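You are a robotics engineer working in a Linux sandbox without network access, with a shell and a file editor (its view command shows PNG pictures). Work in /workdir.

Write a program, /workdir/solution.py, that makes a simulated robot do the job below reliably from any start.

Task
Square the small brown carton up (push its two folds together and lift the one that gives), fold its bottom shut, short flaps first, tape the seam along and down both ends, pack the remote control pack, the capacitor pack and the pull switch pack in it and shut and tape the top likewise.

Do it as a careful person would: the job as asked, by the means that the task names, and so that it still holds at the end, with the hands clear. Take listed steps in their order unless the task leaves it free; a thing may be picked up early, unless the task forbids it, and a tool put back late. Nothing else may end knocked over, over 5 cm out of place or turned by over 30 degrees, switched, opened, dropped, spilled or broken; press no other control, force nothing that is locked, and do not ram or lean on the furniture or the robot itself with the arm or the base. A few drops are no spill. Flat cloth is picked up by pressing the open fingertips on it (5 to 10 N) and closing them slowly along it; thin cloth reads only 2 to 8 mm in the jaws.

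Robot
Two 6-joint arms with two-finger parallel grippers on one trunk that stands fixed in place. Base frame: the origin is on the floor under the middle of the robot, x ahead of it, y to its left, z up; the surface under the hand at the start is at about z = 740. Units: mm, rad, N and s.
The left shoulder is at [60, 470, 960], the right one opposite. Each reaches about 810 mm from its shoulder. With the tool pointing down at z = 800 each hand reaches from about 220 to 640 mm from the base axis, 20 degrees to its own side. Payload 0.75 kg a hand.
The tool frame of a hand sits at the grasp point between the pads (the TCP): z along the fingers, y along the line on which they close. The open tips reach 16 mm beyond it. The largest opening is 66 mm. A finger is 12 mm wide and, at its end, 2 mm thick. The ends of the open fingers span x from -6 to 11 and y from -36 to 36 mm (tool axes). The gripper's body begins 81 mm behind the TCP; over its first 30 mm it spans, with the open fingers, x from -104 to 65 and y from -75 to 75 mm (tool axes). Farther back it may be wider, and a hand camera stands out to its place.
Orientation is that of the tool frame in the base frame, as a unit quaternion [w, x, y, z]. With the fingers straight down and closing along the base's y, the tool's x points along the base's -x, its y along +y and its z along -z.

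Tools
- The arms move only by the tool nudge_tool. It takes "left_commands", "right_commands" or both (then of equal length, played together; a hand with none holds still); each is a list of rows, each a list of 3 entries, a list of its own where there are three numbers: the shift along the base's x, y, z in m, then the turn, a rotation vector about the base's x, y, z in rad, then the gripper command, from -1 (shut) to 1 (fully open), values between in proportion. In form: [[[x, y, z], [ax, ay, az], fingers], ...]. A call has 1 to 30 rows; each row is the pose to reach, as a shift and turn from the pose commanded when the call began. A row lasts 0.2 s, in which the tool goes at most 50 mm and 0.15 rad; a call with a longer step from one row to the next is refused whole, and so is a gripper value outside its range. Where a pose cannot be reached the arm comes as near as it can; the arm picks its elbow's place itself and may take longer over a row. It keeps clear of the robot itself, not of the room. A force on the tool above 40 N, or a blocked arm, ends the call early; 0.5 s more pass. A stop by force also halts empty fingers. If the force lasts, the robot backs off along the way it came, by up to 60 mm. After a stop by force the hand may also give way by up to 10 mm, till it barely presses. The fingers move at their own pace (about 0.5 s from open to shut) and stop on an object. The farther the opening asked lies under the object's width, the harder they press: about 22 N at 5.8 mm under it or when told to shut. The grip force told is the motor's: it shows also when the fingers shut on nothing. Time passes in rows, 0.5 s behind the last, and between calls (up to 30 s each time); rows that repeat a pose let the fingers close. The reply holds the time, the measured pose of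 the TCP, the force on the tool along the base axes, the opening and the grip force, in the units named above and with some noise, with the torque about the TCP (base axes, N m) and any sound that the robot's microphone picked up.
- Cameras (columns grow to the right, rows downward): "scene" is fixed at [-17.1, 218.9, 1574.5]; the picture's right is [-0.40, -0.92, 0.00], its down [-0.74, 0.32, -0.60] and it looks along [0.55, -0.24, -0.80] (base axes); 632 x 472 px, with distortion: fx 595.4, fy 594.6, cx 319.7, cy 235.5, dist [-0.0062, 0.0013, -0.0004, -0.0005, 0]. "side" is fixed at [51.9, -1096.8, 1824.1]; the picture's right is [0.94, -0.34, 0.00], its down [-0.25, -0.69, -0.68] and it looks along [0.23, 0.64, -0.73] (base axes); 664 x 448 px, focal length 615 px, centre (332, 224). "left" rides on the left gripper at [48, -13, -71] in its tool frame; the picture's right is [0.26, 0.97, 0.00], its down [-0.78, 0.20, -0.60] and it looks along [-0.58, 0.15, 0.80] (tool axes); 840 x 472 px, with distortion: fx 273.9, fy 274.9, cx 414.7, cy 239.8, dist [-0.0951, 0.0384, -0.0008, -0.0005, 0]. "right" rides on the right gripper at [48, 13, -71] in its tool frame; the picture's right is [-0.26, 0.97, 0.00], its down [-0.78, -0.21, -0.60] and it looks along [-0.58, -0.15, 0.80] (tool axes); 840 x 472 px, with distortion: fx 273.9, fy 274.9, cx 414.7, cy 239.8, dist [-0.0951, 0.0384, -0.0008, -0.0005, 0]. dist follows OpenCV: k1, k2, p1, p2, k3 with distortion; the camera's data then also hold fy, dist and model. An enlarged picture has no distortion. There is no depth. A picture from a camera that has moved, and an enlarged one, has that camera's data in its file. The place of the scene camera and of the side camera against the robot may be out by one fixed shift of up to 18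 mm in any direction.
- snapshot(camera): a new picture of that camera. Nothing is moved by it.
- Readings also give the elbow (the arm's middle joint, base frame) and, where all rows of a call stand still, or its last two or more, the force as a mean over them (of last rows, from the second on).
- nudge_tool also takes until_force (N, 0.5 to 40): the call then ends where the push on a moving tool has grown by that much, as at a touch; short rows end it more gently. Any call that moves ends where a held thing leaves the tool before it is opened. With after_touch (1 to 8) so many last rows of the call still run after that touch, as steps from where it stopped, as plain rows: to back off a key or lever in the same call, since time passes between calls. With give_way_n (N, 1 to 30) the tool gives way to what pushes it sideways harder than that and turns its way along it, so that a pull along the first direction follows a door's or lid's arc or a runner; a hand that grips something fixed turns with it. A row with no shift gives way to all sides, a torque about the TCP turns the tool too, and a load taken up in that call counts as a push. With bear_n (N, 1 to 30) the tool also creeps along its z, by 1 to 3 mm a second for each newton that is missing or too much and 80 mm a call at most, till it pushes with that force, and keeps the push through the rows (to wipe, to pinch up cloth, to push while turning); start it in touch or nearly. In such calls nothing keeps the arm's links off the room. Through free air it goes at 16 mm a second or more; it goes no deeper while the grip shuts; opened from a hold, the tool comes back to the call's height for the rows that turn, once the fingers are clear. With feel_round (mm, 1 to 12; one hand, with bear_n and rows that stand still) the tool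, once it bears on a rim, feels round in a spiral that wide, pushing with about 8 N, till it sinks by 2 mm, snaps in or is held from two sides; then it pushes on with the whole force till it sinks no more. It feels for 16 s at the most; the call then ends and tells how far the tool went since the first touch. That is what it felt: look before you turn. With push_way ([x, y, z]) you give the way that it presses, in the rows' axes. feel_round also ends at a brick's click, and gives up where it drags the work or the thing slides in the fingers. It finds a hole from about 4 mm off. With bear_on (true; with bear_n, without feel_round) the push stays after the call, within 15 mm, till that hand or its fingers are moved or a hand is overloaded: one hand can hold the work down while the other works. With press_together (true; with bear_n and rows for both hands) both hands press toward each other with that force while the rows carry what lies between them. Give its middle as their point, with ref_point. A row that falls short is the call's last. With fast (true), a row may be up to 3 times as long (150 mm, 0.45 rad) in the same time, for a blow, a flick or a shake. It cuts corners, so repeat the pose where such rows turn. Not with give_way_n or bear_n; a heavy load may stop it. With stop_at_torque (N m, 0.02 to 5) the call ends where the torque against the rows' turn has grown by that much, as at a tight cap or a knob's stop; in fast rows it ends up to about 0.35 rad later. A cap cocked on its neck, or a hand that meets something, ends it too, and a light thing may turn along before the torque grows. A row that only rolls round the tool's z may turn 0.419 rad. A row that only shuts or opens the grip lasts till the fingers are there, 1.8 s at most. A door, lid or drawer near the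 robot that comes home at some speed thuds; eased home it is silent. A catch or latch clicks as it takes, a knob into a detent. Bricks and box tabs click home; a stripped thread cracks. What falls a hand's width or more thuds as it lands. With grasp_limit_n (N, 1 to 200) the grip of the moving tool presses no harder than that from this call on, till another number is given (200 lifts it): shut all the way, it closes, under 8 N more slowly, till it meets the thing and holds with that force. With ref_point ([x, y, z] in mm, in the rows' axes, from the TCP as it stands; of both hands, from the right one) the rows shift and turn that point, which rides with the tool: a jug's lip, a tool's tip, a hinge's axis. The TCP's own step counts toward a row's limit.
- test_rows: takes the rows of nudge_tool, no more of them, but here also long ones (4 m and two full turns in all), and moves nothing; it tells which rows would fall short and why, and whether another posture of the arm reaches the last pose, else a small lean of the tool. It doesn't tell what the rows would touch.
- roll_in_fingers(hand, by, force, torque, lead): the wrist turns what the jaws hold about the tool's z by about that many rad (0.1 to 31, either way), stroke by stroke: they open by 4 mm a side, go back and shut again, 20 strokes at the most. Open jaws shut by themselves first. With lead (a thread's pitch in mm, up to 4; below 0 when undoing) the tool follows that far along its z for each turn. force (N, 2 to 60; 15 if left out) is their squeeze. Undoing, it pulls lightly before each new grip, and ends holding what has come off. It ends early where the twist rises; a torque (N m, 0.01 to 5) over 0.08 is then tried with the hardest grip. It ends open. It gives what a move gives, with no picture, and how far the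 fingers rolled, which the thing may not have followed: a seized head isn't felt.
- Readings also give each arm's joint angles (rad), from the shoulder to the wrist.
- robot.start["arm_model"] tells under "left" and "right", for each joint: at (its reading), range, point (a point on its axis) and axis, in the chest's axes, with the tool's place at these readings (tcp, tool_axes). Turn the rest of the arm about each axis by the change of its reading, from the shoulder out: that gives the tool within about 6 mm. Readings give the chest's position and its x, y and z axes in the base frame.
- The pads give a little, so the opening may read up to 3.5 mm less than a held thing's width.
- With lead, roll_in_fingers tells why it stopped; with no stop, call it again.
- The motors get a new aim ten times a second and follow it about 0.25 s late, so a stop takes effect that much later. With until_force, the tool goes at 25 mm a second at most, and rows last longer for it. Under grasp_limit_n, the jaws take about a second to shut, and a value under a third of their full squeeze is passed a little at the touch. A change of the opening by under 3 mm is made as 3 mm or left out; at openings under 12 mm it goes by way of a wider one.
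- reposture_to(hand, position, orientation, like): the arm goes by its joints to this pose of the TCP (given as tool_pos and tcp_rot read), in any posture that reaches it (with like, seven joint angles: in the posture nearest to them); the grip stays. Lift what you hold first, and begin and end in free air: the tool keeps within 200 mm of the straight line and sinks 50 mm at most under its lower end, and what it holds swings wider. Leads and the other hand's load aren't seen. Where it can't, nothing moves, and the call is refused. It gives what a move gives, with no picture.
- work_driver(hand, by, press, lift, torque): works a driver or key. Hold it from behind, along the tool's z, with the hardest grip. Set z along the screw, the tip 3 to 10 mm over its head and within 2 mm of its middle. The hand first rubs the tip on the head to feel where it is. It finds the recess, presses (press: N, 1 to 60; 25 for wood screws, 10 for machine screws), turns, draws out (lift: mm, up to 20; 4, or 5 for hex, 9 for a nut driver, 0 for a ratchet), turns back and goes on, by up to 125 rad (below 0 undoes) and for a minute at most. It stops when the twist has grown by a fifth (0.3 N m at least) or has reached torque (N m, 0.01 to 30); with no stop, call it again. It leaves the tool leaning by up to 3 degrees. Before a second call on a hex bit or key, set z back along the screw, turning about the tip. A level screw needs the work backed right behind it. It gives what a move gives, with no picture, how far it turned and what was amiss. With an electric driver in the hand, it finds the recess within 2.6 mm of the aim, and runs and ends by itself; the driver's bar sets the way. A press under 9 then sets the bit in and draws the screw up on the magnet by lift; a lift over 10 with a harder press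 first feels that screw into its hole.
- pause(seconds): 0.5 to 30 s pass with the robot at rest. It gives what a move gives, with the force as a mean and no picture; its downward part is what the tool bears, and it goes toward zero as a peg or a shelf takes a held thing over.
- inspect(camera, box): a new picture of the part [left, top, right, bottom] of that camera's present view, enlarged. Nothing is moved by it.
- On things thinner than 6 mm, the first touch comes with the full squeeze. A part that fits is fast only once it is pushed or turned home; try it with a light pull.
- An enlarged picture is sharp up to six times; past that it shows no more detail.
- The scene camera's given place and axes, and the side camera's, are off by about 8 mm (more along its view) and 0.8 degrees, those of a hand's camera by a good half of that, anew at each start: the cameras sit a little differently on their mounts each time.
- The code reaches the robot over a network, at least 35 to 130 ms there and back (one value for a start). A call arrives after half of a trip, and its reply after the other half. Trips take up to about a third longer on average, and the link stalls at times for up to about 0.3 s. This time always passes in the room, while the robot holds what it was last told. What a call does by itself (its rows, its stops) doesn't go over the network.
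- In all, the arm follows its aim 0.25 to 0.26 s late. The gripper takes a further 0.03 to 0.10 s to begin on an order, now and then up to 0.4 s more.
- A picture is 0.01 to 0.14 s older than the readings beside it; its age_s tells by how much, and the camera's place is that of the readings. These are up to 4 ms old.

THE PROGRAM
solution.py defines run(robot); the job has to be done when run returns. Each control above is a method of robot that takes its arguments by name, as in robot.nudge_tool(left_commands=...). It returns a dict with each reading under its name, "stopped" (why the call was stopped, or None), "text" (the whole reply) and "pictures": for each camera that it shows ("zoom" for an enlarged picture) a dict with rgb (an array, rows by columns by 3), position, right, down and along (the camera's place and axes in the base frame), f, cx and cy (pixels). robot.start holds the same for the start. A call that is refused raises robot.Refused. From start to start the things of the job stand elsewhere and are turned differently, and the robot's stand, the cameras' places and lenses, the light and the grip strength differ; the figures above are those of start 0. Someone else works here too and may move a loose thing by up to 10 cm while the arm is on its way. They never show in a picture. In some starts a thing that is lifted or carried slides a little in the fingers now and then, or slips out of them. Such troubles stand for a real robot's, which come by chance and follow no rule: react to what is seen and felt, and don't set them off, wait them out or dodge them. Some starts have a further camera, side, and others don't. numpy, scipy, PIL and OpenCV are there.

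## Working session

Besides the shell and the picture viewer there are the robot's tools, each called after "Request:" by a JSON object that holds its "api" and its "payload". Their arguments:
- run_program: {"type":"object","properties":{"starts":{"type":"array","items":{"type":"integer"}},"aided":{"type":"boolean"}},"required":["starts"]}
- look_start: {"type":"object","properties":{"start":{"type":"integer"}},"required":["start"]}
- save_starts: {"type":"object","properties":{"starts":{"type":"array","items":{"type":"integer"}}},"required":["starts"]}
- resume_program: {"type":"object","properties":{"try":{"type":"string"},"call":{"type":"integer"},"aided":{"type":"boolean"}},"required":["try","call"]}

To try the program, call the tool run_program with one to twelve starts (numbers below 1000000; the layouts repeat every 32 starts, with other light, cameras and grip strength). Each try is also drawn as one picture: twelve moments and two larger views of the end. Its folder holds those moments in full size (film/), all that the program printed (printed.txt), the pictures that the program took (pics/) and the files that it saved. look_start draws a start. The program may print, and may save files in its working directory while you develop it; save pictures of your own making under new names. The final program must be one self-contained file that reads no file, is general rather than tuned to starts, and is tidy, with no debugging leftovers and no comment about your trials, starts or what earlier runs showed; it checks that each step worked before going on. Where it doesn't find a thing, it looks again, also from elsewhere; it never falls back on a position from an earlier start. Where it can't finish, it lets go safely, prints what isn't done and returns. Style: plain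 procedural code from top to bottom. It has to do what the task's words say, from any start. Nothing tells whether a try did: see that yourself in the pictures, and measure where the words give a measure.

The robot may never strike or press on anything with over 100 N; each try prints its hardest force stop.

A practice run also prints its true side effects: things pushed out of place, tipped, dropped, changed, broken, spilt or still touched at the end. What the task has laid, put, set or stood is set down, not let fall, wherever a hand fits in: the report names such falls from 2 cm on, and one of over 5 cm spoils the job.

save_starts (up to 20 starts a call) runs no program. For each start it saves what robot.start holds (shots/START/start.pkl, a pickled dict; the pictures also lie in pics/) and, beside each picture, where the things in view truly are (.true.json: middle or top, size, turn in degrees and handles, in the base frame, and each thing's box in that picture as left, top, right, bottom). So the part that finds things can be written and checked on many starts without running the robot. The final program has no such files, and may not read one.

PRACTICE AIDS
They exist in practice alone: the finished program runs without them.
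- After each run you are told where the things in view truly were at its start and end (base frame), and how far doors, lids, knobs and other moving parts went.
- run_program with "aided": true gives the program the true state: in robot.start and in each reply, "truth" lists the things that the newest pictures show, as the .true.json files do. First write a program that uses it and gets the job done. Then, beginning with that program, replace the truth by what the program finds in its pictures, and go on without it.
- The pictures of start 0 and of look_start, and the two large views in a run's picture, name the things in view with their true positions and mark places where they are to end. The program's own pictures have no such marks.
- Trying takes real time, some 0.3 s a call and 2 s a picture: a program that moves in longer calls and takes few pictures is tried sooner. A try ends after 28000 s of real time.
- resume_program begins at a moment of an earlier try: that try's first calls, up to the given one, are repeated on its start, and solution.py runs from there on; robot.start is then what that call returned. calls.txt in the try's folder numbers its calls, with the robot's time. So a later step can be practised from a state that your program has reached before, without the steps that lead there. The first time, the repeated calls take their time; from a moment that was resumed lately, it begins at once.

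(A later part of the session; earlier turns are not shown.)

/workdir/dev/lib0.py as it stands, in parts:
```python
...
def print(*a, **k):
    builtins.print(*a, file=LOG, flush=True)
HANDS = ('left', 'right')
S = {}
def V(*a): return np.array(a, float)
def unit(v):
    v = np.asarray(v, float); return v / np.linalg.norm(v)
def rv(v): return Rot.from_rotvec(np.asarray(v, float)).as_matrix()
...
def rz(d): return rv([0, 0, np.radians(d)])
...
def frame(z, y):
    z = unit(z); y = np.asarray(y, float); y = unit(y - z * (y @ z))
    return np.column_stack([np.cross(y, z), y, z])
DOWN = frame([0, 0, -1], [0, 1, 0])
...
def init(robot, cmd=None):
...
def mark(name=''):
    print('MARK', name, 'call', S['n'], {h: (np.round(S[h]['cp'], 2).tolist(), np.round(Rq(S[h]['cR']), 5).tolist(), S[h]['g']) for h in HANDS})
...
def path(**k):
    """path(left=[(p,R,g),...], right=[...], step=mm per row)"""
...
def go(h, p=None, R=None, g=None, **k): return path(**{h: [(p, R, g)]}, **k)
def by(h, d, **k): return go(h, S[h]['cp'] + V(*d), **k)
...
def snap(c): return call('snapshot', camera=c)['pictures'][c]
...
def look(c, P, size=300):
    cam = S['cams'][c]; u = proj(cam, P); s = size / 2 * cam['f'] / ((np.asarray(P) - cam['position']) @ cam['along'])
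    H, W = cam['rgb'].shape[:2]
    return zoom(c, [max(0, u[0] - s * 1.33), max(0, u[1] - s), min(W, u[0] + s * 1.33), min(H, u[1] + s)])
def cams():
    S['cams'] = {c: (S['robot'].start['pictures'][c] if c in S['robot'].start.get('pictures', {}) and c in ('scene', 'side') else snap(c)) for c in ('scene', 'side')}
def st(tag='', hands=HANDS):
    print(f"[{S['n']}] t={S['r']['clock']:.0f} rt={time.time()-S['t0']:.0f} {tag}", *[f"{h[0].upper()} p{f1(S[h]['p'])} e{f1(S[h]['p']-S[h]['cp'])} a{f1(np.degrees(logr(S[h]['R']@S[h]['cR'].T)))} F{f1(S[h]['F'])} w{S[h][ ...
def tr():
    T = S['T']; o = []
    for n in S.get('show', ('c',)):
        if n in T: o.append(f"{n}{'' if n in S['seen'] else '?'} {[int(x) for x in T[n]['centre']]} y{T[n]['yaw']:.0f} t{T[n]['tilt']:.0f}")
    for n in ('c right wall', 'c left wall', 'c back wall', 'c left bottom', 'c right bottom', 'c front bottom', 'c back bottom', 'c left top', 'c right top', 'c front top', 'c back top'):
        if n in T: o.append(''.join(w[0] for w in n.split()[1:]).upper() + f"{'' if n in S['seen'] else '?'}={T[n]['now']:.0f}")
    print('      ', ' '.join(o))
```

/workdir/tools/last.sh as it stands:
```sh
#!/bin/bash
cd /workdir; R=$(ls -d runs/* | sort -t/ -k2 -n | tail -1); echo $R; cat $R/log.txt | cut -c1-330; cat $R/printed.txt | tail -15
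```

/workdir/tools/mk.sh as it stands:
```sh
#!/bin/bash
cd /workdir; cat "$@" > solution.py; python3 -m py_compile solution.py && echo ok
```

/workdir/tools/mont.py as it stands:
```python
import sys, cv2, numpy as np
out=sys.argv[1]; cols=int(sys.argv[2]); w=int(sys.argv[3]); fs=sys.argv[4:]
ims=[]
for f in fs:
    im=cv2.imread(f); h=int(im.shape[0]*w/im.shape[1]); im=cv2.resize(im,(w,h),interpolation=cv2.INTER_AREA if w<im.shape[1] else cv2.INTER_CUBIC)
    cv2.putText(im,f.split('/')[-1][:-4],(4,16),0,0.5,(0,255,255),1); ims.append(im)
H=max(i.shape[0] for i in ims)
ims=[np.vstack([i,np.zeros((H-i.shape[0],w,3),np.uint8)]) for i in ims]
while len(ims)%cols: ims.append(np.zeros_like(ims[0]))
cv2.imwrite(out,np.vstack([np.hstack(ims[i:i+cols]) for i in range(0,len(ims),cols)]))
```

```bash
cd /workdir; tools/last.sh
```

```text
runs/007_start4
[4] t=20 rt=4  L p[409.0, 191.1, 751.3] e[2.3, 7.5, 0.4] a[0.4, -0.1, 0.2] F[-4.3, 5.2, 4.6] w0.0 R p[428.2, -189.4, 757.5] e[9.1, -16.5, -0.2] a[-0.6, -0.2, -1.5] F[-3.5, -8.2, 2.8] w0.0
       c [418, 80, 742] y-86 t0 RW=2 LW=2 BW=178 LB=0 RB=-0 FB?=0 BB=0 LT=0 RT=-0 FT=0 BT=0
[5] t=20 rt=5  L p[410.2, 191.4, 751.3] e[5.2, 13.8, 0.4] a[0.6, -0.1, 0.4] F[-6.8, 11.6, 7.7] w0.0 R p[428.4, -189.0, 757.3] e[12.7, -23.1, -2.4] a[-0.7, 0.1, -2.2] F[-4.1, -12.3, 5.6] w0.0
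       c [419, 80, 742] y-86 t0 RW=2 LW=2 BW=178 LB=0 RB=-0 FB?=0 BB=0 LT=0 RT=-0 FT=0 BT=0
[6] t=21 rt=7  L p[411.8, 191.4, 751.3] e[8.5, 19.8, 0.4] a[0.7, -0.2, 0.9] F[-8.1, 16.4, 11.0] w0.0 R p[428.7, -188.8, 757.5] e[16.3, -29.9, -4.2] a[-1.0, 0.3, -2.8] F[-2.6, -16.1, 8.6] w0.0
       c [419, 80, 742] y-87 t0 RW=2 LW=2 BW=178 LB=0 RB=-0 FB?=0 BB=0 LT=0 RT=-0 FT=0 BT=0
[7] t=22 rt=8  L p[413.7, 191.4, 751.2] e[12.1, 25.7, 0.3] a[0.9, -0.1, 1.2] F[-9.3, 19.4, 13.9] w0.0 R p[429.2, -188.6, 757.5] e[20.2, -36.7, -6.2] a[-1.2, 0.5, -3.4] F[-1.9, -19.5, 7.2] w0.0
       c [421, 80, 742] y-87 t0 RW=2 LW=2 BW=178 LB=0 RB=-0 FB?=0 BB=0 LT=0 RT=-0 FT=0 BT=0
[8] t=23 rt=10  L p[415.2, 191.5, 751.5] e[15.3, 31.8, 0.6] a[1.2, -0.1, 1.9] F[-9.0, 23.3, 13.3] w0.0 R p[429.7, -188.4, 757.3] e[24.1, -43.5, -8.4] a[-1.6, 0.5, -4.0] F[-3.0, -22.0, 7.1] w0.0
       c [422, 81, 742] y-87 t0 RW=2 LW=2 BW=178 LB=0 RB=-0 FB?=0 BB=0 LT=0 RT=-0 FT=0 BT=0
[9] t=24 rt=11  L p[417.4, 191.4, 751.4] e[19.2, 37.7, 0.5] a[1.5, -0.1, 2.4] F[-10.9, 26.4, 16.8] w0.0 R p[430.1, -188.3, 757.4] e[27.8, -50.4, -10.3] a[-1.8, 0.4, -4.6] F[-3.0, -25.4, 7.6] w0.0
       c [423, 81, 742] y-87 t0 RW=2 LW=2 BW=178 LB=0 RB=-0 FB?=0 BB=0 LT=0 RT=-0 FT=0 BT=0
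[12] t=25 rt=14  L p[417.8, 191.3, 751.5] e[19.6, 37.6, 0.6] a[1.5, -0.1, 2.4] F[-10.0, 26.5, 15.1] w0.0 R p[430.1, -188.2, 757.6] e[28.0, -53.3, -18.1] a[-2.5, 0.6, -4.7] F[0.6, -21.3, -2.3] w0.0
       c [424, 81, 742] y-87 t0 RW=2 LW=2 BW=178 LB=0 RB=-0 FB?=0 BB=0 LT=0 RT=-0 FT=0 BT=0
[13] t=26 rt=15  L p[418.1, 191.4, 751.4] e[19.9, 37.7, 0.5] a[1.4, -0.1, 2.5] F[-8.9, 25.1, 15.3] w0.0 R p[430.0, -188.0, 761.5] e[28.0, -56.1, -22.2] a[-3.1, 0.8, -4.7] F[1.4, -22.2, -5.9] w0.0
       c [424, 81, 743] y-87 t1 RW=2 LW=2 BW=178 LB=0 RB=-0 FB?=0 BB=0 LT=0 RT=-0 FT=0 BT=0
   TEXT ['stops so far: 1', 'stopped in row 1 (right hand): the arm was blocked; the commanded pose is now the measured one']
[14] t=27 rt=17  L p[417.9, 191.8, 751.4] e[19.7, 38.1, 0.5] a[1.4, -0.1, 2.5] F[-2.1, 0.8, 1.2] w0.0 R p[431.8, -188.4, 767.6] e[0.0, 0.0, 0.0] a[0.0, 0.0, 0.0] F[0.6, -0.2, -1.0] w0.0
       c [425, 81, 745] y-87 t1 RW=2 LW=2 BW=178 LB=0 RB=-0 FB?=0 BB=0 LT=0 RT=-0 FT=0 BT=0
   TEXT ['stops so far: 1']
[15] t=28 rt=18  L p[418.0, 191.7, 751.5] e[19.8, 38.0, 0.6] a[1.4, -0.1, 2.5] F[-1.1, 0.6, 1.2] w0.0 R p[429.9, -188.9, 767.0] e[-1.7, -3.5, -8.6] a[-0.6, 0.6, -0.4] F[1.3, 0.2, -4.1] w0.0
       c [425, 80, 742] y-87 t0 RW=2 LW=2 BW=178 LB=0 RB=-0 FB=0 BB=0 LT=0 RT=-0 FT=0 BT?=0
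MARK  call 16 {'left': ([398.22, 153.67, 750.9], [0.00901, -0.03102, 0.98455, -0.1721], -1), 'right': ([431.64, -185.4, 775.6], [-0.005, 0.023, 0.96999, 0.242], -1)}
```

```bash
cd /workdir; cat > dev/e3.py <<'E'
def tilt(d, deg):
    """tool leaning so that it points down and along d; D405 on the d side, jaws across d"""
    z = np.cos(np.radians(deg))*V(0,0,-1) + np.sin(np.radians(deg))*unit(d)
    return frame(z, np.cross(V(0,0,1), d))
def run(robot):
    init(robot); cams()
    T = S['T']; c = V(*T['c']['centre']); u = rz(T['c']['yaw']) @ V(1,0,0); Z = V(0,0,1); X = np.cross(Z,u)
    A = c - u*110; C = c + u*260
    RL = tilt(u, 35); RR = tilt(-u, 8)
    path(left=[(A-u*24+Z*120,RL,0.6)], right=[(C+u*22+Z*120,RR,0.6)]); st()
    path(left=[(A-u*24+Z*25,RL,0.6)], right=[(C+u*22+Z*30,RR,0.6)]); st()
    for h in HANDS:
        r = by(h,(0,0,-30),until_force=4, step=5); st()
    by('left', u*22-Z*0)
    by('right', -u*30+Z*5, step=10); st(); tr()
    look('side', S['right']['p'], 150); look('scene', S['left']['p'], 150); mark()
    for i in range(3):
        path(left=[(S['left']['cp']+u*6-X*2,None,None)], right=[(S['right']['cp']-u*7-X*3+Z*2,None,None)]); st(); tr()
        if T['c right wall']['now']>5: break
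    for i in range(5):
        by('right', -u*2+Z*6); st(); tr()
    look('side', S['right']['p'], 250)
    mark()
E
tools/mk.sh dev/lib0.py dev/e3.py
```

```text
ok
```

Request:
{"api": "run_program", "payload": {"starts": [4], "aided": true}}

```text
start 4: the program ran to its end; ended at 17 s after 17 calls; force stops 0; side effects: none; picture: runs/008_start4/film.png
truly, at the start (base frame, mm): small brown carton middle [413.0, 74.0, 742.0], turned -87.0 degrees; remote control pack middle [602.0, -57.0, 755.0], turned -100.0 degrees; small brown carton inside top [368.0, 72.0, 818.0], turned -87.0 degrees; capacitor pack middle [609.0, -261.0, 759.0], turned -67.0 degrees; pull switch pack middle [466.0, -301.0, 757.0], turned -80.0 degrees; small brown carton left bottom flap middle [326.0, 104.0, 748.0], turned to 0.0 degrees (shut 90.0, open 0.0); small brown carton left wall middle [411.0, 109.0, 748.0], turned to 2.0 degrees (shut 90.0, open 0.0); small brown carton front bottom flap middle [324.0, 69.0, 742.0], turned to 0.0 degrees (shut 90.0, open 0.0); small brown carton back bottom flap middle [332.0, -81.0, 751.0], turned to 0.0 degrees (shut 90.0, open 0.0); small brown carton right bottom flap middle [338.0, -115.0, 744.0], turned to -0.0 degrees (shut 90.0, open 0.0); small brown carton left top flap middle [496.0, 114.0, 748.0], turned to 0.0 degrees (shut 90.0, open 0.0); small brown carton front top flap middle [501.0, 79.0, 742.0], turned to 0.0 degrees (shut 90.0, open 0.0); red tape gun middle [409.0, 312.0, 769.0], turned 16.0 degrees; small brown carton back wall middle [421.0, -76.0, 751.0], turned to 178.0 degrees (shut 90.0, open 0.0); small brown carton right wall middle [423.0, -111.0, 744.0], turned to 2.0 degrees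 (shut 90.0, open 0.0); small brown carton back top flap middle [510.0, -71.0, 751.0], turned to 0.0 degrees (shut 90.0, open 0.0)
truly, at the end (base frame, mm): small brown carton middle [407.0, 103.0, 742.0], turned -85.0 degrees; remote control pack middle [602.0, -57.0, 755.0], turned -100.0 degrees; small brown carton inside top [363.0, 99.0, 819.0], turned -85.0 degrees; capacitor pack middle [609.0, -261.0, 759.0], turned -67.0 degrees; pull switch pack middle [466.0, -301.0, 757.0], turned -80.0 degrees; small brown carton left wall middle [404.0, 138.0, 748.0], turned to 2.0 degrees (shut 90.0, open 0.0); small brown carton left top flap middle [489.0, 145.0, 748.0], turned to 0.0 degrees (shut 90.0, open 0.0); small brown carton right wall middle [423.0, -82.0, 744.0], turned to 2.0 degrees (shut 90.0, open 0.0); small brown carton right bottom flap middle [338.0, -89.0, 744.0], turned to -0.0 degrees (shut 90.0, open 0.0); small brown carton front top flap middle [496.0, 110.0, 742.0], turned to -0.0 degrees (shut 90.0, open 0.0); small brown carton left bottom flap middle [320.0, 131.0, 748.0], turned to 0.0 degrees (shut 90.0, open 0.0); small brown carton back wall middle [420.0, -47.0, 751.0], turned to 178.0 degrees (shut 90.0, open 0.0); small brown carton right top flap middle [507.0, -74.0, 744.0], turned to -0.0 degrees (shut 90.0, open 0.0); small brown carton back bottom flap middle [331.0, -54.0, 751.0], turned to 0.0 degrees (shut 90.0, open 0.0); small brown carton front bottom flap middle [319.0, 95.0, 742.0], turned to -0.0 degrees (shut 90.0, open 0.0); red tape gun middle [409.0, 312.0, 769.0], turned 16.0 degrees
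truly, parts that move: small brown carton left bottom flap turns from 90 (shut) to 0 (open) degrees: 0 at the start, 0 to 0 on the way, 0 at the end; small brown carton left wall turns from 90 (shut) to 0 (open) degrees: 2 at the start, 2 to 2 on the way, 2 at the end; small brown carton front bottom flap turns from 90 (shut) to 0 (open) degrees: 0 at the start, 0 to 0 on the way, -0 at the end; small brown carton back bottom flap turns from 90 (shut) to 0 (open) degrees: 0 at the start, 0 to 0 on the way, 0 at the end; small brown carton right bottom flap turns from 90 (shut) to 0 (open) degrees: -0 at the start, -0 to -0 on the way, -0 at the end; small brown carton left top flap turns from 90 (shut) to 0 (open) degrees: 0 at the start, 0 to 0 on the way, 0 at the end; small brown carton front top flap turns from 90 (shut) to 0 (open) degrees: 0 at the start, 0 to 0 on the way, -0 at the end; small brown carton back wall turns from 90 (shut) to 0 (open) degrees: 178 at the start, 178 to 178 on the way, 178 at the end
```

```bash
cd /workdir; tools/last.sh; R=$(ls -d runs/* | tail -1); python3 tools/mont.py view/a.png 3 500 $R/pics/*zoom.png
```

```text
runs/008_start4
[1] t=3 rt=2  L p[404.3, 208.0, 866.7] e[-1.7, 0.2, 4.7] a[-0.4, 0.6, -0.6] F[-1.5, 0.5, 2.2] w53.0 R p[421.4, -211.3, 863.4] e[-6.4, -3.7, 1.4] a[-0.5, 2.0, -0.0] F[-3.3, -1.8, 1.3] w53.0
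[2] t=5 rt=3  L p[403.2, 207.9, 772.5] e[-2.8, 0.1, 5.5] a[-0.4, 1.2, -0.9] F[-0.5, 0.5, 1.4] w53.0 R p[425.2, -208.5, 777.5] e[-2.6, -0.9, 5.5] a[-0.1, 1.4, 0.0] F[-0.1, 0.4, 1.4] w53.0
   TEXT ["stopped in row 4 (left hand): the force on the tool changed by as much as was asked; the commanded pose now lies on the row's line, as far along as the tool got"]
[3] t=6 rt=4  L p[403.3, 208.3, 764.1] e[0.0, 0.0, 0.0] a[0.0, 0.0, 0.0] F[1.1, -1.4, 1.3] w53.0 R p[425.6, -208.3, 777.0] e[-2.2, -0.7, 5.0] a[0.1, 1.3, 0.0] F[1.6, 1.5, -0.3] w53.0
   TEXT ["stopped in row 6 (right hand): the force on the tool changed by as much as was asked; the commanded pose now lies on the row's line, as far along as the tool got"]
[4] t=8 rt=7  L p[403.1, 208.6, 764.1] e[-0.2, 0.3, 0.0] a[-0.1, -0.1, -0.1] F[-0.1, 0.4, -0.8] w53.0 R p[426.0, -208.4, 758.5] e[0.0, 0.0, 0.0] a[0.0, 0.0, 0.0] F[-0.5, -0.5, 0.5] w53.0
[6] t=10 rt=9  L p[403.5, 186.7, 766.2] e[-1.0, 0.4, 2.1] a[-0.2, -0.3, -0.3] F[-2.3, 1.7, 1.2] w53.0 R p[424.0, -180.7, 765.2] e[-0.4, -2.3, 1.7] a[0.0, -0.2, -0.2] F[-3.8, -3.9, 2.2] w53.0
       c [410, 82, 742] y-86 t0 RW=2 LW=2 BW=178 LB=0 RB=-0 FB?=0 BB=0 LT=0 RT=-0 FT=0 BT=0
MARK  call 8 {'left': ([404.45, 186.33, 764.1], [0.20904, 0.65413, 0.69314, -0.21904], 0.6), 'right': ([424.43, -178.44, 763.5], [-0.04, 0.72308, -0.68708, -0.05901], 0.6)}
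[9] t=11 rt=11  L p[402.5, 182.2, 766.6] e[-0.3, 2.0, 2.5] a[-0.2, -0.3, -0.3] F[-2.0, 2.5, 3.5] w53.0 R p[421.1, -174.0, 766.0] e[0.0, -2.4, 0.5] a[-0.1, -0.1, -0.2] F[-4.7, -4.3, 1.6] w53.0
       c [410, 89, 742] y-86 t0 RW=2 LW=2 BW=178 LB=0 RB=-0 FB=0 BB=0 LT=0 RT=-0 FT=0 BT?=0
[10] t=12 rt=12  L p[399.8, 175.8, 765.9] e[-1.3, 1.7, 1.8] a[-0.1, -0.2, -0.4] F[-2.8, 1.8, 2.5] w53.0 R p[417.5, -166.8, 767.7] e[-0.2, -2.0, 0.2] a[-0.1, -0.1, -0.2] F[-4.7, -4.3, 1.6] w53.0
       c [408, 97, 742] y-86 t0 RW=2 LW=2 BW=178 LB=0 RB=-0 FB=-0 BB=0 LT=0 RT=-0 FT=-0 BT?=0
[11] t=13 rt=14  L p[398.2, 170.0, 765.9] e[-1.2, 2.0, 1.8] a[-0.2, -0.3, -0.3] F[-2.6, 2.6, 2.0] w53.0 R p[414.2, -160.9, 769.4] e[-0.1, -3.0, -0.1] a[-0.2, 0.0, -0.2] F[-3.9, -2.6, 1.0] w53.0
       c [407, 103, 742] y-85 t0 RW=2 LW=2 BW=178 LB=0 RB=-0 FB=-0 BB=0 LT=0 RT=-0 FT=-0 BT?=0
[12] t=14 rt=15  L p[398.4, 169.9, 765.8] e[-1.0, 1.9, 1.7] a[-0.2, -0.3, -0.3] F[-3.0, 2.4, 2.1] w53.0 R p[412.3, -158.6, 770.8] e[-1.9, -2.7, -4.7] a[-0.4, 0.4, 0.0] F[-2.7, -1.8, -0.9] w53.0
       c [407, 103, 742] y-85 t0 RW=2 LW=2 BW=178 LB=0 RB=-0 FB=-0 BB=0 LT=0 RT=-0 FT=-0 BT?=0
[13] t=15 rt=15  L p[398.5, 169.8, 765.8] e[-0.9, 1.8, 1.7] a[-0.2, -0.3, -0.3] F[-2.5, 2.4, 2.5] w53.0 R p[411.3, -158.4, 772.7] e[-2.8, -4.5, -8.8] a[-0.8, 0.8, -0.1] F[-1.3, -2.0, -2.0] w53.0
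       c [407, 103, 742] y-85 t0 RW=2 LW=2 BW=178 LB=0 RB=-0 FB=-0 BB=0 LT=0 RT=-0 FT=-0 BT?=0
[14] t=15 rt=16  L p[398.6, 169.8, 765.8] e[-0.8, 1.8, 1.7] a[-0.1, -0.2, -0.4] F[-2.0, 1.3, 2.0] w53.0 R p[409.5, -156.2, 775.9] e[-4.5, -4.3, -11.6] a[-1.0, 1.1, -0.1] F[0.9, -0.6, -3.3] w53.0
       c [407, 103, 742] y-85 t0 RW=2 LW=2 BW=178 LB=0 RB=-0 FB=-0 BB=0 LT=0 RT=-0 FT=-0 BT?=0
[15] t=16 rt=16  L p[398.7, 169.7, 765.8] e[-0.7, 1.7, 1.7] a[-0.1, -0.2, -0.4] F[-3.0, 0.8, 3.8] w53.0 R p[410.4, -154.8, 781.6] e[-3.5, -4.8, -11.9] a[-1.0, 1.1, -0.1] F[0.6, 0.3, -3.6] w53.0
       c [407, 103, 742] y-85 t0 RW=2 LW=2 BW=178 LB=0 RB=-0 FB=-0 BB=0 LT=0 RT=-0 FT=-0 BT?=0
[16] t=17 rt=17  L p[398.9, 169.5, 766.1] e[-0.5, 1.5, 2.0] a[-0.1, -0.4, -0.4] F[-1.6, 1.7, 3.1] w53.0 R p[410.5, -152.2, 787.8] e[-3.3, -4.2, -11.7] a[-0.9, 1.0, -0.1] F[1.3, 0.3, -3.9] w53.0
       c [407, 103, 742] y-85 t0 RW=2 LW=2 BW=178 LB=0 RB=-0 FB=-0 BB=0 LT=0 RT=-0 FT=-0 BT?=0
MARK  call 17 {'left': ([399.4, 168.04, 764.1], [0.20904, 0.65413, 0.69314, -0.21904], 0.6), 'right': ([413.82, -147.95, 799.5], [-0.04, 0.72308, -0.68708, -0.05901], 0.6)}
```

View /workdir/view/a.png

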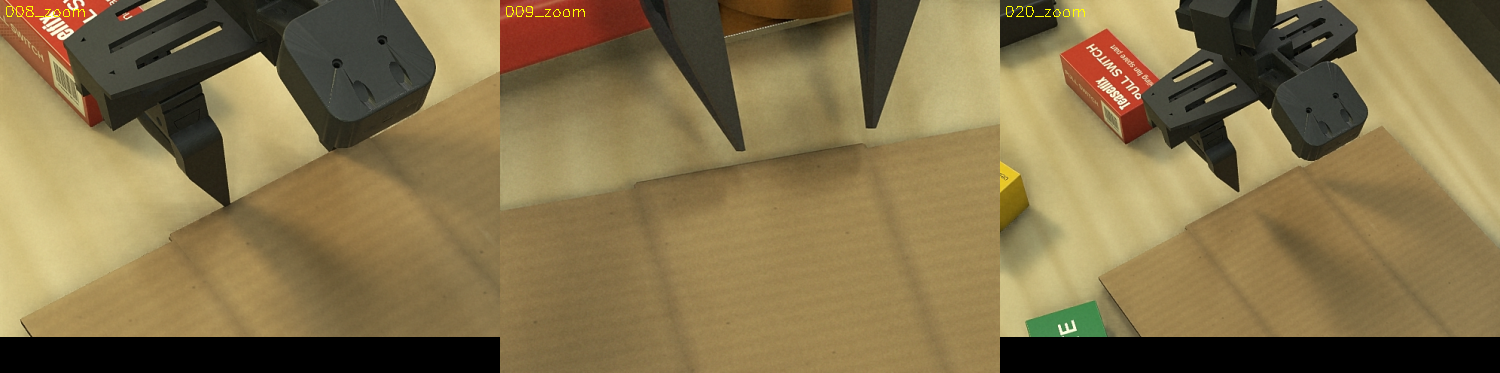

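```bash
cd /workdir; cat > dev/kin.py <<'E'
SHOULDER = {'left': V(60, 470, 960), 'right': V(60, -470, 960)}
SIGN = {'left': V(-1, 1, 1, 1, 1, -1), 'right': V(1, 1, 1, 1, 1, 1)}
UPPER, BEND, FORE, WRIST = np.hypot(300, 60), np.arctan2(60, 300), 300.0, 199.7
def six(q): return np.asarray(q)[[0, 1, 3, 4, 5, 6]]
E
cat > /tmp/t.py <<'E'
import pickle, numpy as np
np.set_printoptions(precision=3, suppress=True, linewidth=200)
for s in (0,1,2,5):
    d=pickle.load(open(f'/workdir/shots/{s}/start.pkl','rb'))
    for h in ('left','right'):
        m=d['arm_model'][h]; P=np.array(m['point']); q=np.array(m['at']); A=np.array(m['axis'])
        up=P[3]-P[1]; fo=P[5]-P[3]; wr=np.array(m['tcp'])-P[5]
        print(s,h,q,'yaw',np.arctan2(up[1],up[0]).round(4),'up',np.linalg.norm(up).round(1),(np.arctan2(np.hypot(*up[:2]),up[2])-q[1]).round(4),'fore',np.linalg.norm(fo).round(1),(np.arctan2(np.hypot(*fo[:2]),fo[2])-q[1]-q[3]).round(4),'wr',(np.array(m['tool_axes'])@wr).round(1),(np.arctan2(wr[:2]@fo[:2]/np.hypot(*fo[:2]),wr[2])%(2*np.pi)-q[1]-q[3]-q[5]).round(4), A[4]@fo/300, A[6]@wr/200, P[1])
E
python3 /tmp/t.py
```

```text
0 left [0.94  0.447 0.    1.236 0.002 1.474 0.934] yaw -0.9398 up 305.8 0.1961 fore 300.0 0.0 wr [  0.    0.  199.7] -0.0002 -1.0000344666666667 -0.99862705 [ 60. 470.   0.]
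0 right [-0.859  0.045  0.     1.715 -0.     1.41  -0.855] yaw -0.8583 up 305.9 0.1958 fore 300.1 0.0001 wr [  0.1   0.  199.8] 0.0001 1.0002120666666665 0.9989045000000002 [  60. -470.    0.]
1 left [ 1.092  0.51   0.     0.917 -0.     1.733  1.088] yaw -1.0923 up 305.9 0.1959 fore 300.0 -0.0 wr [  0.1   0.  199.7] -0.0001 -0.9999377333333335 -0.9986381000000002 [ 60. 470.   0.]
1 right [0.703 0.103 0.    1.417 0.003 1.637 0.7  ] yaw 0.703 up 305.8 0.1958 fore 300.1 -0.0001 wr [  0.1  -0.  199.7] 0.0 1.0002813333333331 0.9986765000000001 [  60. -470.    0.]
2 left [0.962 0.571 0.    0.821 0.002 1.769 0.956] yaw -0.9623 up 305.9 0.1961 fore 300.0 0.0001 wr [  0.1   0.  199.7] 0.0002 -0.9999118666666665 -0.9986666000000001 [ 60. 470.   0.]
2 right [ 0.606  0.09   0.     1.425 -0.001  1.642  0.602] yaw 0.6066 up 305.8 0.196 fore 300.0 -0.0002 wr [  0.1   0.  199.7] -0.0004 1.0000270666666666 0.998637 [  60. -470.    0.]
5 left [0.904 0.277 0.    1.324 0.001 1.558 0.9  ] yaw -0.9045 up 305.9 0.1959 fore 300.0 0.0002 wr [  0.1  -0.  199.7] -0.0002 -1.0000407333333332 -0.9986945500000002 [ 60. 470.   0.]
5 right [0.903 0.269 0.    1.382 0.    1.507 0.899] yaw 0.9027 up 305.9 0.196 fore 300.0 -0.0 wr [  0.2  -0.1 199.7] 0.0002 0.9999685333333336 0.99866525 [  60. -470.    0.]
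```

```bash
cd /workdir; cat > dev/kin.py <<'E'
SHOULDER = {'left': V(60, 470, 960), 'right': V(60, -470, 960)}
MIRROR = {'left': V(-1, 1, 1, -1, 1, -1), 'right': V(1, 1, 1, 1, 1, 1)}
UPPER, BEND, FORE, WRIST = 305.9, 0.196, 300.0, 199.7
QLO, QHI = V(-3.054, -1.815, 0.035, -3.054, -1.832, -3.054), V(3.054, 1.221, 3.106, 3.054, 2.199, 3.054)
def six(h, q): return np.asarray(q)[[0, 1, 3, 4, 5, 6]] * MIRROR[h]
def Rz(a):
    c, s = np.cos(a), np.sin(a); return np.array([[c, -s, 0], [s, c, 0], [0, 0, 1.0]])
def Ry(a):
    c, s = np.cos(a), np.sin(a); return np.array([[c, 0, s], [0, 1.0, 0], [-s, 0, c]])
def fk(h, a, full=False):
    R1 = Rz(a[0]); s = SHOULDER[h]
    e = s + R1 @ Ry(a[1] + BEND)[:, 2] * UPPER
    R3 = R1 @ Ry(a[1] + a[2]); w = e + R3[:, 2] * FORE
    R4 = R3 @ Rz(a[3]); R = R4 @ Ry(a[4]) @ Rz(a[5]); p = w + R[:, 2] * WRIST
    if not full: return p, R
    axes = np.array([V(0, 0, 1), R1[:, 1], R1[:, 1], R3[:, 2], R4[:, 1], R[:, 2]]); pts = np.array([s, s, e, w, w, w])
    return p, R, np.vstack([np.cross(axes, p - pts).T, axes.T]), pts
def ik(h, p, R, near):
    d = p - R[:, 2] * WRIST - SHOULDER[h]; D = np.linalg.norm(d)
    c = (D * D - UPPER ** 2 - FORE ** 2) / (2 * UPPER * FORE)
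    el = np.arccos(np.clip(c, -1, 1))
    up = np.arctan2(np.hypot(d[0], d[1]), d[2]) - np.arctan2(FORE * np.sin(el), UPPER + FORE * np.cos(el))
    a1, a2, a3 = np.arctan2(d[1], d[0]), up - BEND, el + BEND
    M = (Rz(a1) @ Ry(a2 + a3)).T @ R
    best = None
    for sg in (1, -1):
        a = V(a1, a2, a3, np.arctan2(sg * M[1, 2], sg * M[0, 2]), sg * np.arccos(np.clip(M[2, 2], -1, 1)), np.arctan2(sg * M[2, 1], -sg * M[2, 0]))
        a[[3, 5]] = near[[3, 5]] + (a[[3, 5]] - near[[3, 5]] + np.pi) % (2 * np.pi) - np.pi
        if best is None or np.abs(a - near).sum() < np.abs(best - near).sum(): best = a
    return best, D
E
cat > dev/e4.py <<'E'
import pickle
def tilt(d, deg, roll=0):
    z = np.cos(np.radians(deg))*V(0,0,-1) + np.sin(np.radians(deg))*unit(d)
    return frame(z, np.cross(V(0,0,1), d)) @ rz(roll)
def run(robot):
    init(robot); D=[]; rng=np.random.default_rng(1)
    def rec(h, pic=None):
        D.append(dict(h=h, cp=S[h]['cp'], cR=S[h]['cR'], r={k:v for k,v in S['r'].items() if k not in ('truth','pictures','text')}, pic=pic, T=dict(S['T'])))
    c = V(*S['T']['c']['centre']) + rz(S['T']['c']['yaw']) @ V(75,0,0)
    for h, sg in (('left',1),('right',-1)):
        o = 'right' if h=='left' else 'left'
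        go(o, V(330,-sg*420,1000), DOWN)
        for (x,y,z,az,t,roll) in [(-60,110,900,0,0,0),(-60,110,900,-45,0,0),(-30,130,880,-90,0,0),(0,100,860,-90,20,0),(0,100,900,-60,30,60),(0,60,900,-60,45,90),(0,60,880,-60,45,150),(0,120,860,-75,60,170),(0,140,850,-75,80,170),(0,140,870,-75,60,90),(-40,120,880,-45,20,0),(-40,120,880,-45,20,-60),(20,120,880,-45,20,-120)]:
            p = V(c[0]+x, sg*y, z); R = tilt(rz(sg*az)@V(1,0,0), t, sg*roll)
            go(h, p, R); rec(h, snap(h))
            for k in range(2):
                go(h, p+rng.normal(size=3)*12, rv(rng.normal(size=3)*0.06)@R); rec(h)
        go(h, V(330,sg*300,950), tilt(V(1,-sg,0),20))
    pickle.dump(D, open('d.pkl','wb'))
E
tools/mk.sh dev/lib0.py dev/kin.py dev/e4.py
```

```text
ok
```

Request:
{"api": "run_program", "payload": {"starts": [24,25], "aided": true}}

```text
start 24: the program ran to its end; ended at 116 s after 108 calls; force stops 0; side effects: none; picture: runs/009_start24/film.png
truly, at the start (base frame, mm): small brown carton middle [378.0, 115.0, 742.0], turned -90.0 degrees; remote control pack middle [573.0, -40.0, 755.0], turned -91.0 degrees; small brown carton inside top [333.0, 115.0, 818.0], turned -90.0 degrees; capacitor pack middle [573.0, -215.0, 759.0], turned -88.0 degrees; pull switch pack middle [483.0, -225.0, 757.0], turned -91.0 degrees; small brown carton left bottom flap middle [293.0, 150.0, 748.0], turned to 0.0 degrees (shut 90.0, open 0.0); small brown carton left wall middle [378.0, 150.0, 748.0], turned to 2.0 degrees (shut 90.0, open 0.0); small brown carton front bottom flap middle [289.0, 115.0, 742.0], turned to 0.0 degrees (shut 90.0, open 0.0); small brown carton back bottom flap middle [289.0, -35.0, 751.0], turned to 0.0 degrees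 (shut 90.0, open 0.0); small brown carton right bottom flap middle [293.0, -70.0, 744.0], turned to -0.0 degrees (shut 90.0, open 0.0); small brown carton back wall middle [378.0, -35.0, 751.0], turned to 178.0 degrees (shut 90.0, open 0.0); small brown carton left top flap middle [463.0, 150.0, 748.0], turned to 0.0 degrees (shut 90.0, open 0.0); small brown carton right wall middle [378.0, -70.0, 744.0], turned to 2.0 degrees (shut 90.0, open 0.0); small brown carton front top flap middle [467.0, 115.0, 742.0], turned to 0.0 degrees (shut 90.0, open 0.0); small brown carton back top flap middle [467.0, -35.0, 751.0], turned to 0.0 degrees (shut 90.0, open 0.0); small brown carton right top flap middle [463.0, -70.0, 744.0], turned to -0.0 degrees (shut 90.0, open 0.0)
truly, at the end (base frame, mm): small brown carton middle [378.0, 115.0, 742.0], turned -90.0 degrees; remote control pack middle [573.0, -40.0, 755.0], turned -91.0 degrees; small brown carton inside top [333.0, 115.0, 818.0], turned -90.0 degrees; capacitor pack middle [573.0, -215.0, 759.0], turned -88.0 degrees; pull switch pack middle [483.0, -225.0, 757.0], turned -91.0 degrees; small brown carton right bottom flap middle [293.0, -70.0, 744.0], turned to -0.0 degrees (shut 90.0, open 0.0); small brown carton right wall middle [378.0, -70.0, 744.0], turned to 2.0 degrees (shut 90.0, open 0.0); small brown carton back bottom flap middle [289.0, -35.0, 751.0], turned to 0.0 degrees (shut 90.0, open 0.0); small brown carton back wall middle [378.0, -35.0, 751.0], turned to 178.0 degrees (shut 90.0, open 0.0); red tape gun middle [418.0, 355.0, 769.0], turned 10.0 degrees; small brown carton right top flap middle [463.0, -70.0, 744.0], turned to -0.0 degrees (shut 90.0, open 0.0); small brown carton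 back top flap middle [467.0, -35.0, 751.0], turned to 0.0 degrees (shut 90.0, open 0.0); small brown carton left bottom flap middle [293.0, 150.0, 748.0], turned to 0.0 degrees (shut 90.0, open 0.0); small brown carton left wall middle [378.0, 150.0, 748.0], turned to 2.0 degrees (shut 90.0, open 0.0); small brown carton front bottom flap middle [289.0, 115.0, 742.0], turned to 0.0 degrees (shut 90.0, open 0.0); small brown carton left top flap middle [463.0, 150.0, 748.0], turned to 0.0 degrees (shut 90.0, open 0.0)
truly, parts that move: small brown carton left bottom flap turns from 90 (shut) to 0 (open) degrees: 0 at the start, 0 to 0 on the way, 0 at the end; small brown carton left wall turns from 90 (shut) to 0 (open) degrees: 2 at the start, 2 to 2 on the way, 2 at the end; small brown carton front bottom flap turns from 90 (shut) to 0 (open) degrees: 0 at the start, 0 to 0 on the way, 0 at the end; small brown carton back bottom flap turns from 90 (shut) to 0 (open) degrees: 0 at the start, 0 to 0 on the way, 0 at the end; small brown carton right bottom flap turns from 90 (shut) to 0 (open) degrees: -0 at the start, -0 to -0 on the way, -0 at the end; small brown carton back wall turns from 90 (shut) to 0 (open) degrees: 178 at the start, 178 to 178 on the way, 178 at the end; small brown carton left top flap turns from 90 (shut) to 0 (open) degrees: 0 at the start, 0 to 0 on the way, 0 at the end; small brown carton right wall turns from 90 (shut) to 0 (open) degrees: 2 at the start, 2 to 2 on the way, 2 at the end

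start 25: the program ran to its end; ended at 113 s after 108 calls; force stops 0; side effects: none; picture: runs/009_start25/film.png
truly, at the start (base frame, mm): small brown carton middle [378.0, 115.0, 742.0], turned -90.0 degrees; remote control pack middle [573.0, -40.0, 755.0], turned -91.0 degrees; small brown carton inside top [333.0, 115.0, 818.0], turned -90.0 degrees; capacitor pack middle [573.0, -215.0, 759.0], turned -88.0 degrees; pull switch pack middle [483.0, -225.0, 757.0], turned -91.0 degrees; small brown carton left wall middle [378.0, 150.0, 748.0], turned to 2.0 degrees (shut 90.0, open 0.0); small brown carton left top flap middle [463.0, 150.0, 748.0], turned to 0.0 degrees (shut 90.0, open 0.0); small brown carton front top flap middle [467.0, 115.0, 742.0], turned to 0.0 degrees (shut 90.0, open 0.0); small brown carton left bottom flap middle [293.0, 150.0, 748.0], turned to 0.0 degrees (shut 90.0, open 0.0); small brown carton front bottom flap middle [289.0, 115.0, 742.0], turned to 0.0 degrees (shut 90.0, open 0.0); small brown carton back wall middle [378.0, -35.0, 751.0], turned to 178.0 degrees (shut 90.0, open 0.0); small brown carton back top flap middle [467.0, -35.0, 751.0], turned to 0.0 degrees (shut 90.0, open 0.0); small brown carton back bottom flap middle [289.0, -35.0, 751.0], turned to 0.0 degrees (shut 90.0, open 0.0); red tape gun middle [418.0, 355.0, 769.0], turned 10.0 degrees; small brown carton right wall middle [378.0, -70.0, 744.0], turned to 2.0 degrees (shut 90.0, open 0.0); carton leaflet middle [738.0, 60.0, 873.0], turned -90.0 degrees
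truly, at the end (base frame, mm): small brown carton middle [378.0, 115.0, 742.0], turned -90.0 degrees; remote control pack middle [573.0, -40.0, 755.0], turned -91.0 degrees; small brown carton inside top [333.0, 115.0, 818.0], turned -90.0 degrees; capacitor pack middle [573.0, -215.0, 759.0], turned -88.0 degrees; pull switch pack middle [483.0, -225.0, 757.0], turned -91.0 degrees; small brown carton right bottom flap middle [293.0, -70.0, 744.0], turned to -0.0 degrees (shut 90.0, open 0.0); small brown carton right wall middle [378.0, -70.0, 744.0], turned to 2.0 degrees (shut 90.0, open 0.0); small brown carton back bottom flap middle [289.0, -35.0, 751.0], turned to 0.0 degrees (shut 90.0, open 0.0); small brown carton back wall middle [378.0, -35.0, 751.0], turned to 178.0 degrees (shut 90.0, open 0.0); small brown carton right top flap middle [463.0, -70.0, 744.0], turned to -0.0 degrees (shut 90.0, open 0.0); red tape gun middle [418.0, 355.0, 769.0], turned 10.0 degrees; small brown carton back top flap middle [467.0, -35.0, 751.0], turned to 0.0 degrees (shut 90.0, open 0.0); small brown carton left bottom flap middle [293.0, 150.0, 748.0], turned to 0.0 degrees (shut 90.0, open 0.0); small brown carton left wall middle [378.0, 150.0, 748.0], turned to 2.0 degrees (shut 90.0, open 0.0); small brown carton front bottom flap middle [289.0, 115.0, 742.0], turned to 0.0 degrees (shut 90.0, open 0.0); small brown carton left top flap middle [463.0, 150.0, 748.0], turned to 0.0 degrees (shut 90.0, open 0.0)
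truly, parts that move: small brown carton left wall turns from 90 (shut) to 0 (open) degrees: 2 at the start, 2 to 2 on the way, 2 at the end; small brown carton left top flap turns from 90 (shut) to 0 (open) degrees: 0 at the start, 0 to 0 on the way, 0 at the end; small brown carton front top flap turns from 90 (shut) to 0 (open) degrees: 0 at the start, 0 to 0 on the way, 0 at the end; small brown carton left bottom flap turns from 90 (shut) to 0 (open) degrees: 0 at the start, 0 to 0 on the way, 0 at the end; small brown carton front bottom flap turns from 90 (shut) to 0 (open) degrees: 0 at the start, 0 to 0 on the way, 0 at the end; small brown carton back wall turns from 90 (shut) to 0 (open) degrees: 178 at the start, 178 to 178 on the way, 178 at the end; small brown carton back top flap turns from 90 (shut) to 0 (open) degrees: 0 at the start, 0 to 0 on the way, 0 at the end; small brown carton back bottom flap turns from 90 (shut) to 0 (open) degrees: 0 at the start, 0 to 0 on the way, 0 at the end
```

```bash
cd /workdir; tools/last.sh; R=$(ls -d runs/* | tail -1); python3 tools/mont.py view/a.png 5 380 $(ls $R/pics/*_left.png $R/pics/*_right.png | grep -v 000_)
```

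```text
runs/009_start25
   TEXT ['left hand out of reach, approached as far as the arm can: row 7 (row 7: joint 6 at its end (1 is at the shoulder); short by 1.0 mm and 0.122 rad)']
   TEXT ['left hand out of reach, approached as far as the arm can: row 1 (row 1: joint 6 at its end (1 is at the shoulder); short by 16.0 mm and 0.105 rad)']
   TEXT ['left hand out of reach, approached as far as the arm can: row 1 (row 1: joint 6 at its end (1 is at the shoulder); short by 3.0 mm and 0.087 rad)']
   TEXT ['left hand out of reach, approached as far as the arm can: row 1 (row 1: joint 6 at its end (1 is at the shoulder); short by 5.0 mm and 0.087 rad)']
   TEXT ['left hand out of reach, approached as far as the arm can: row 2 (row 2: joint 6 at its end (1 is at the shoulder); short by 8.0 mm and 0.035 rad)']
   TEXT ['left hand out of reach, approached as far as the arm can: row 3 (row 3: joint 4 at its end (1 is at the shoulder); short by 2.0 mm and 0.14 rad)']
   TEXT ['left hand out of reach, approached as far as the arm can: row 2 (row 2: joint 4 at its end (1 is at the shoulder); short by 6.0 mm and 0.035 rad)']
   TEXT ['left hand out of reach, approached as far as the arm can: row 1 (row 1: joint 4 at its end (1 is at the shoulder); short by 4.0 mm and 0.105 rad)']
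   TEXT ['left hand out of reach, approached as far as the arm can: row 2 (row 2: joint 4 at its end (1 is at the shoulder); short by 5.0 mm and 0.087 rad)']
   TEXT ['right hand out of reach, approached as far as the arm can: row 7 (row 7: joint 6 at its end (1 is at the shoulder); short by 3.0 mm and 0.105 rad)']
   TEXT ["right hand out of reach, approached as far as the arm can: row 2 (row 2: the arm can't take that pose from this posture; short by 5.0 mm and 0.035 rad)"]
   TEXT ['right hand out of reach, approached as far as the arm can: row 1 (row 1: joint 6 at its end (1 is at the shoulder); short by 11.0 mm and 0.035 rad)']
   TEXT ['right hand out of reach, approached as far as the arm can: row 1 (row 1: joint 6 at its end (1 is at the shoulder); short by 10.0 mm and 0.105 rad)']
   TEXT ['right hand out of reach, approached as far as the arm can: row 17 (row 17: joint 6 at its end (1 is at the shoulder); short by 6.0 mm and 0.14 rad)']
   TEXT ['right hand out of reach, approached as far as the arm can: row 2 (row 2: joint 6 at its end (1 is at the shoulder); short by 2.0 mm and 0.052 rad)']
   TEXT ['right hand out of reach, approached as far as the arm can: row 3 (row 3: joint 6 at its end (1 is at the shoulder); short by 5.0 mm and 0.052 rad)']
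   TEXT ['right hand out of reach, approached as far as the arm can: row 1 (row 1: joint 6 at its end (1 is at the shoulder); short by 5.0 mm and 0.035 rad)']
```

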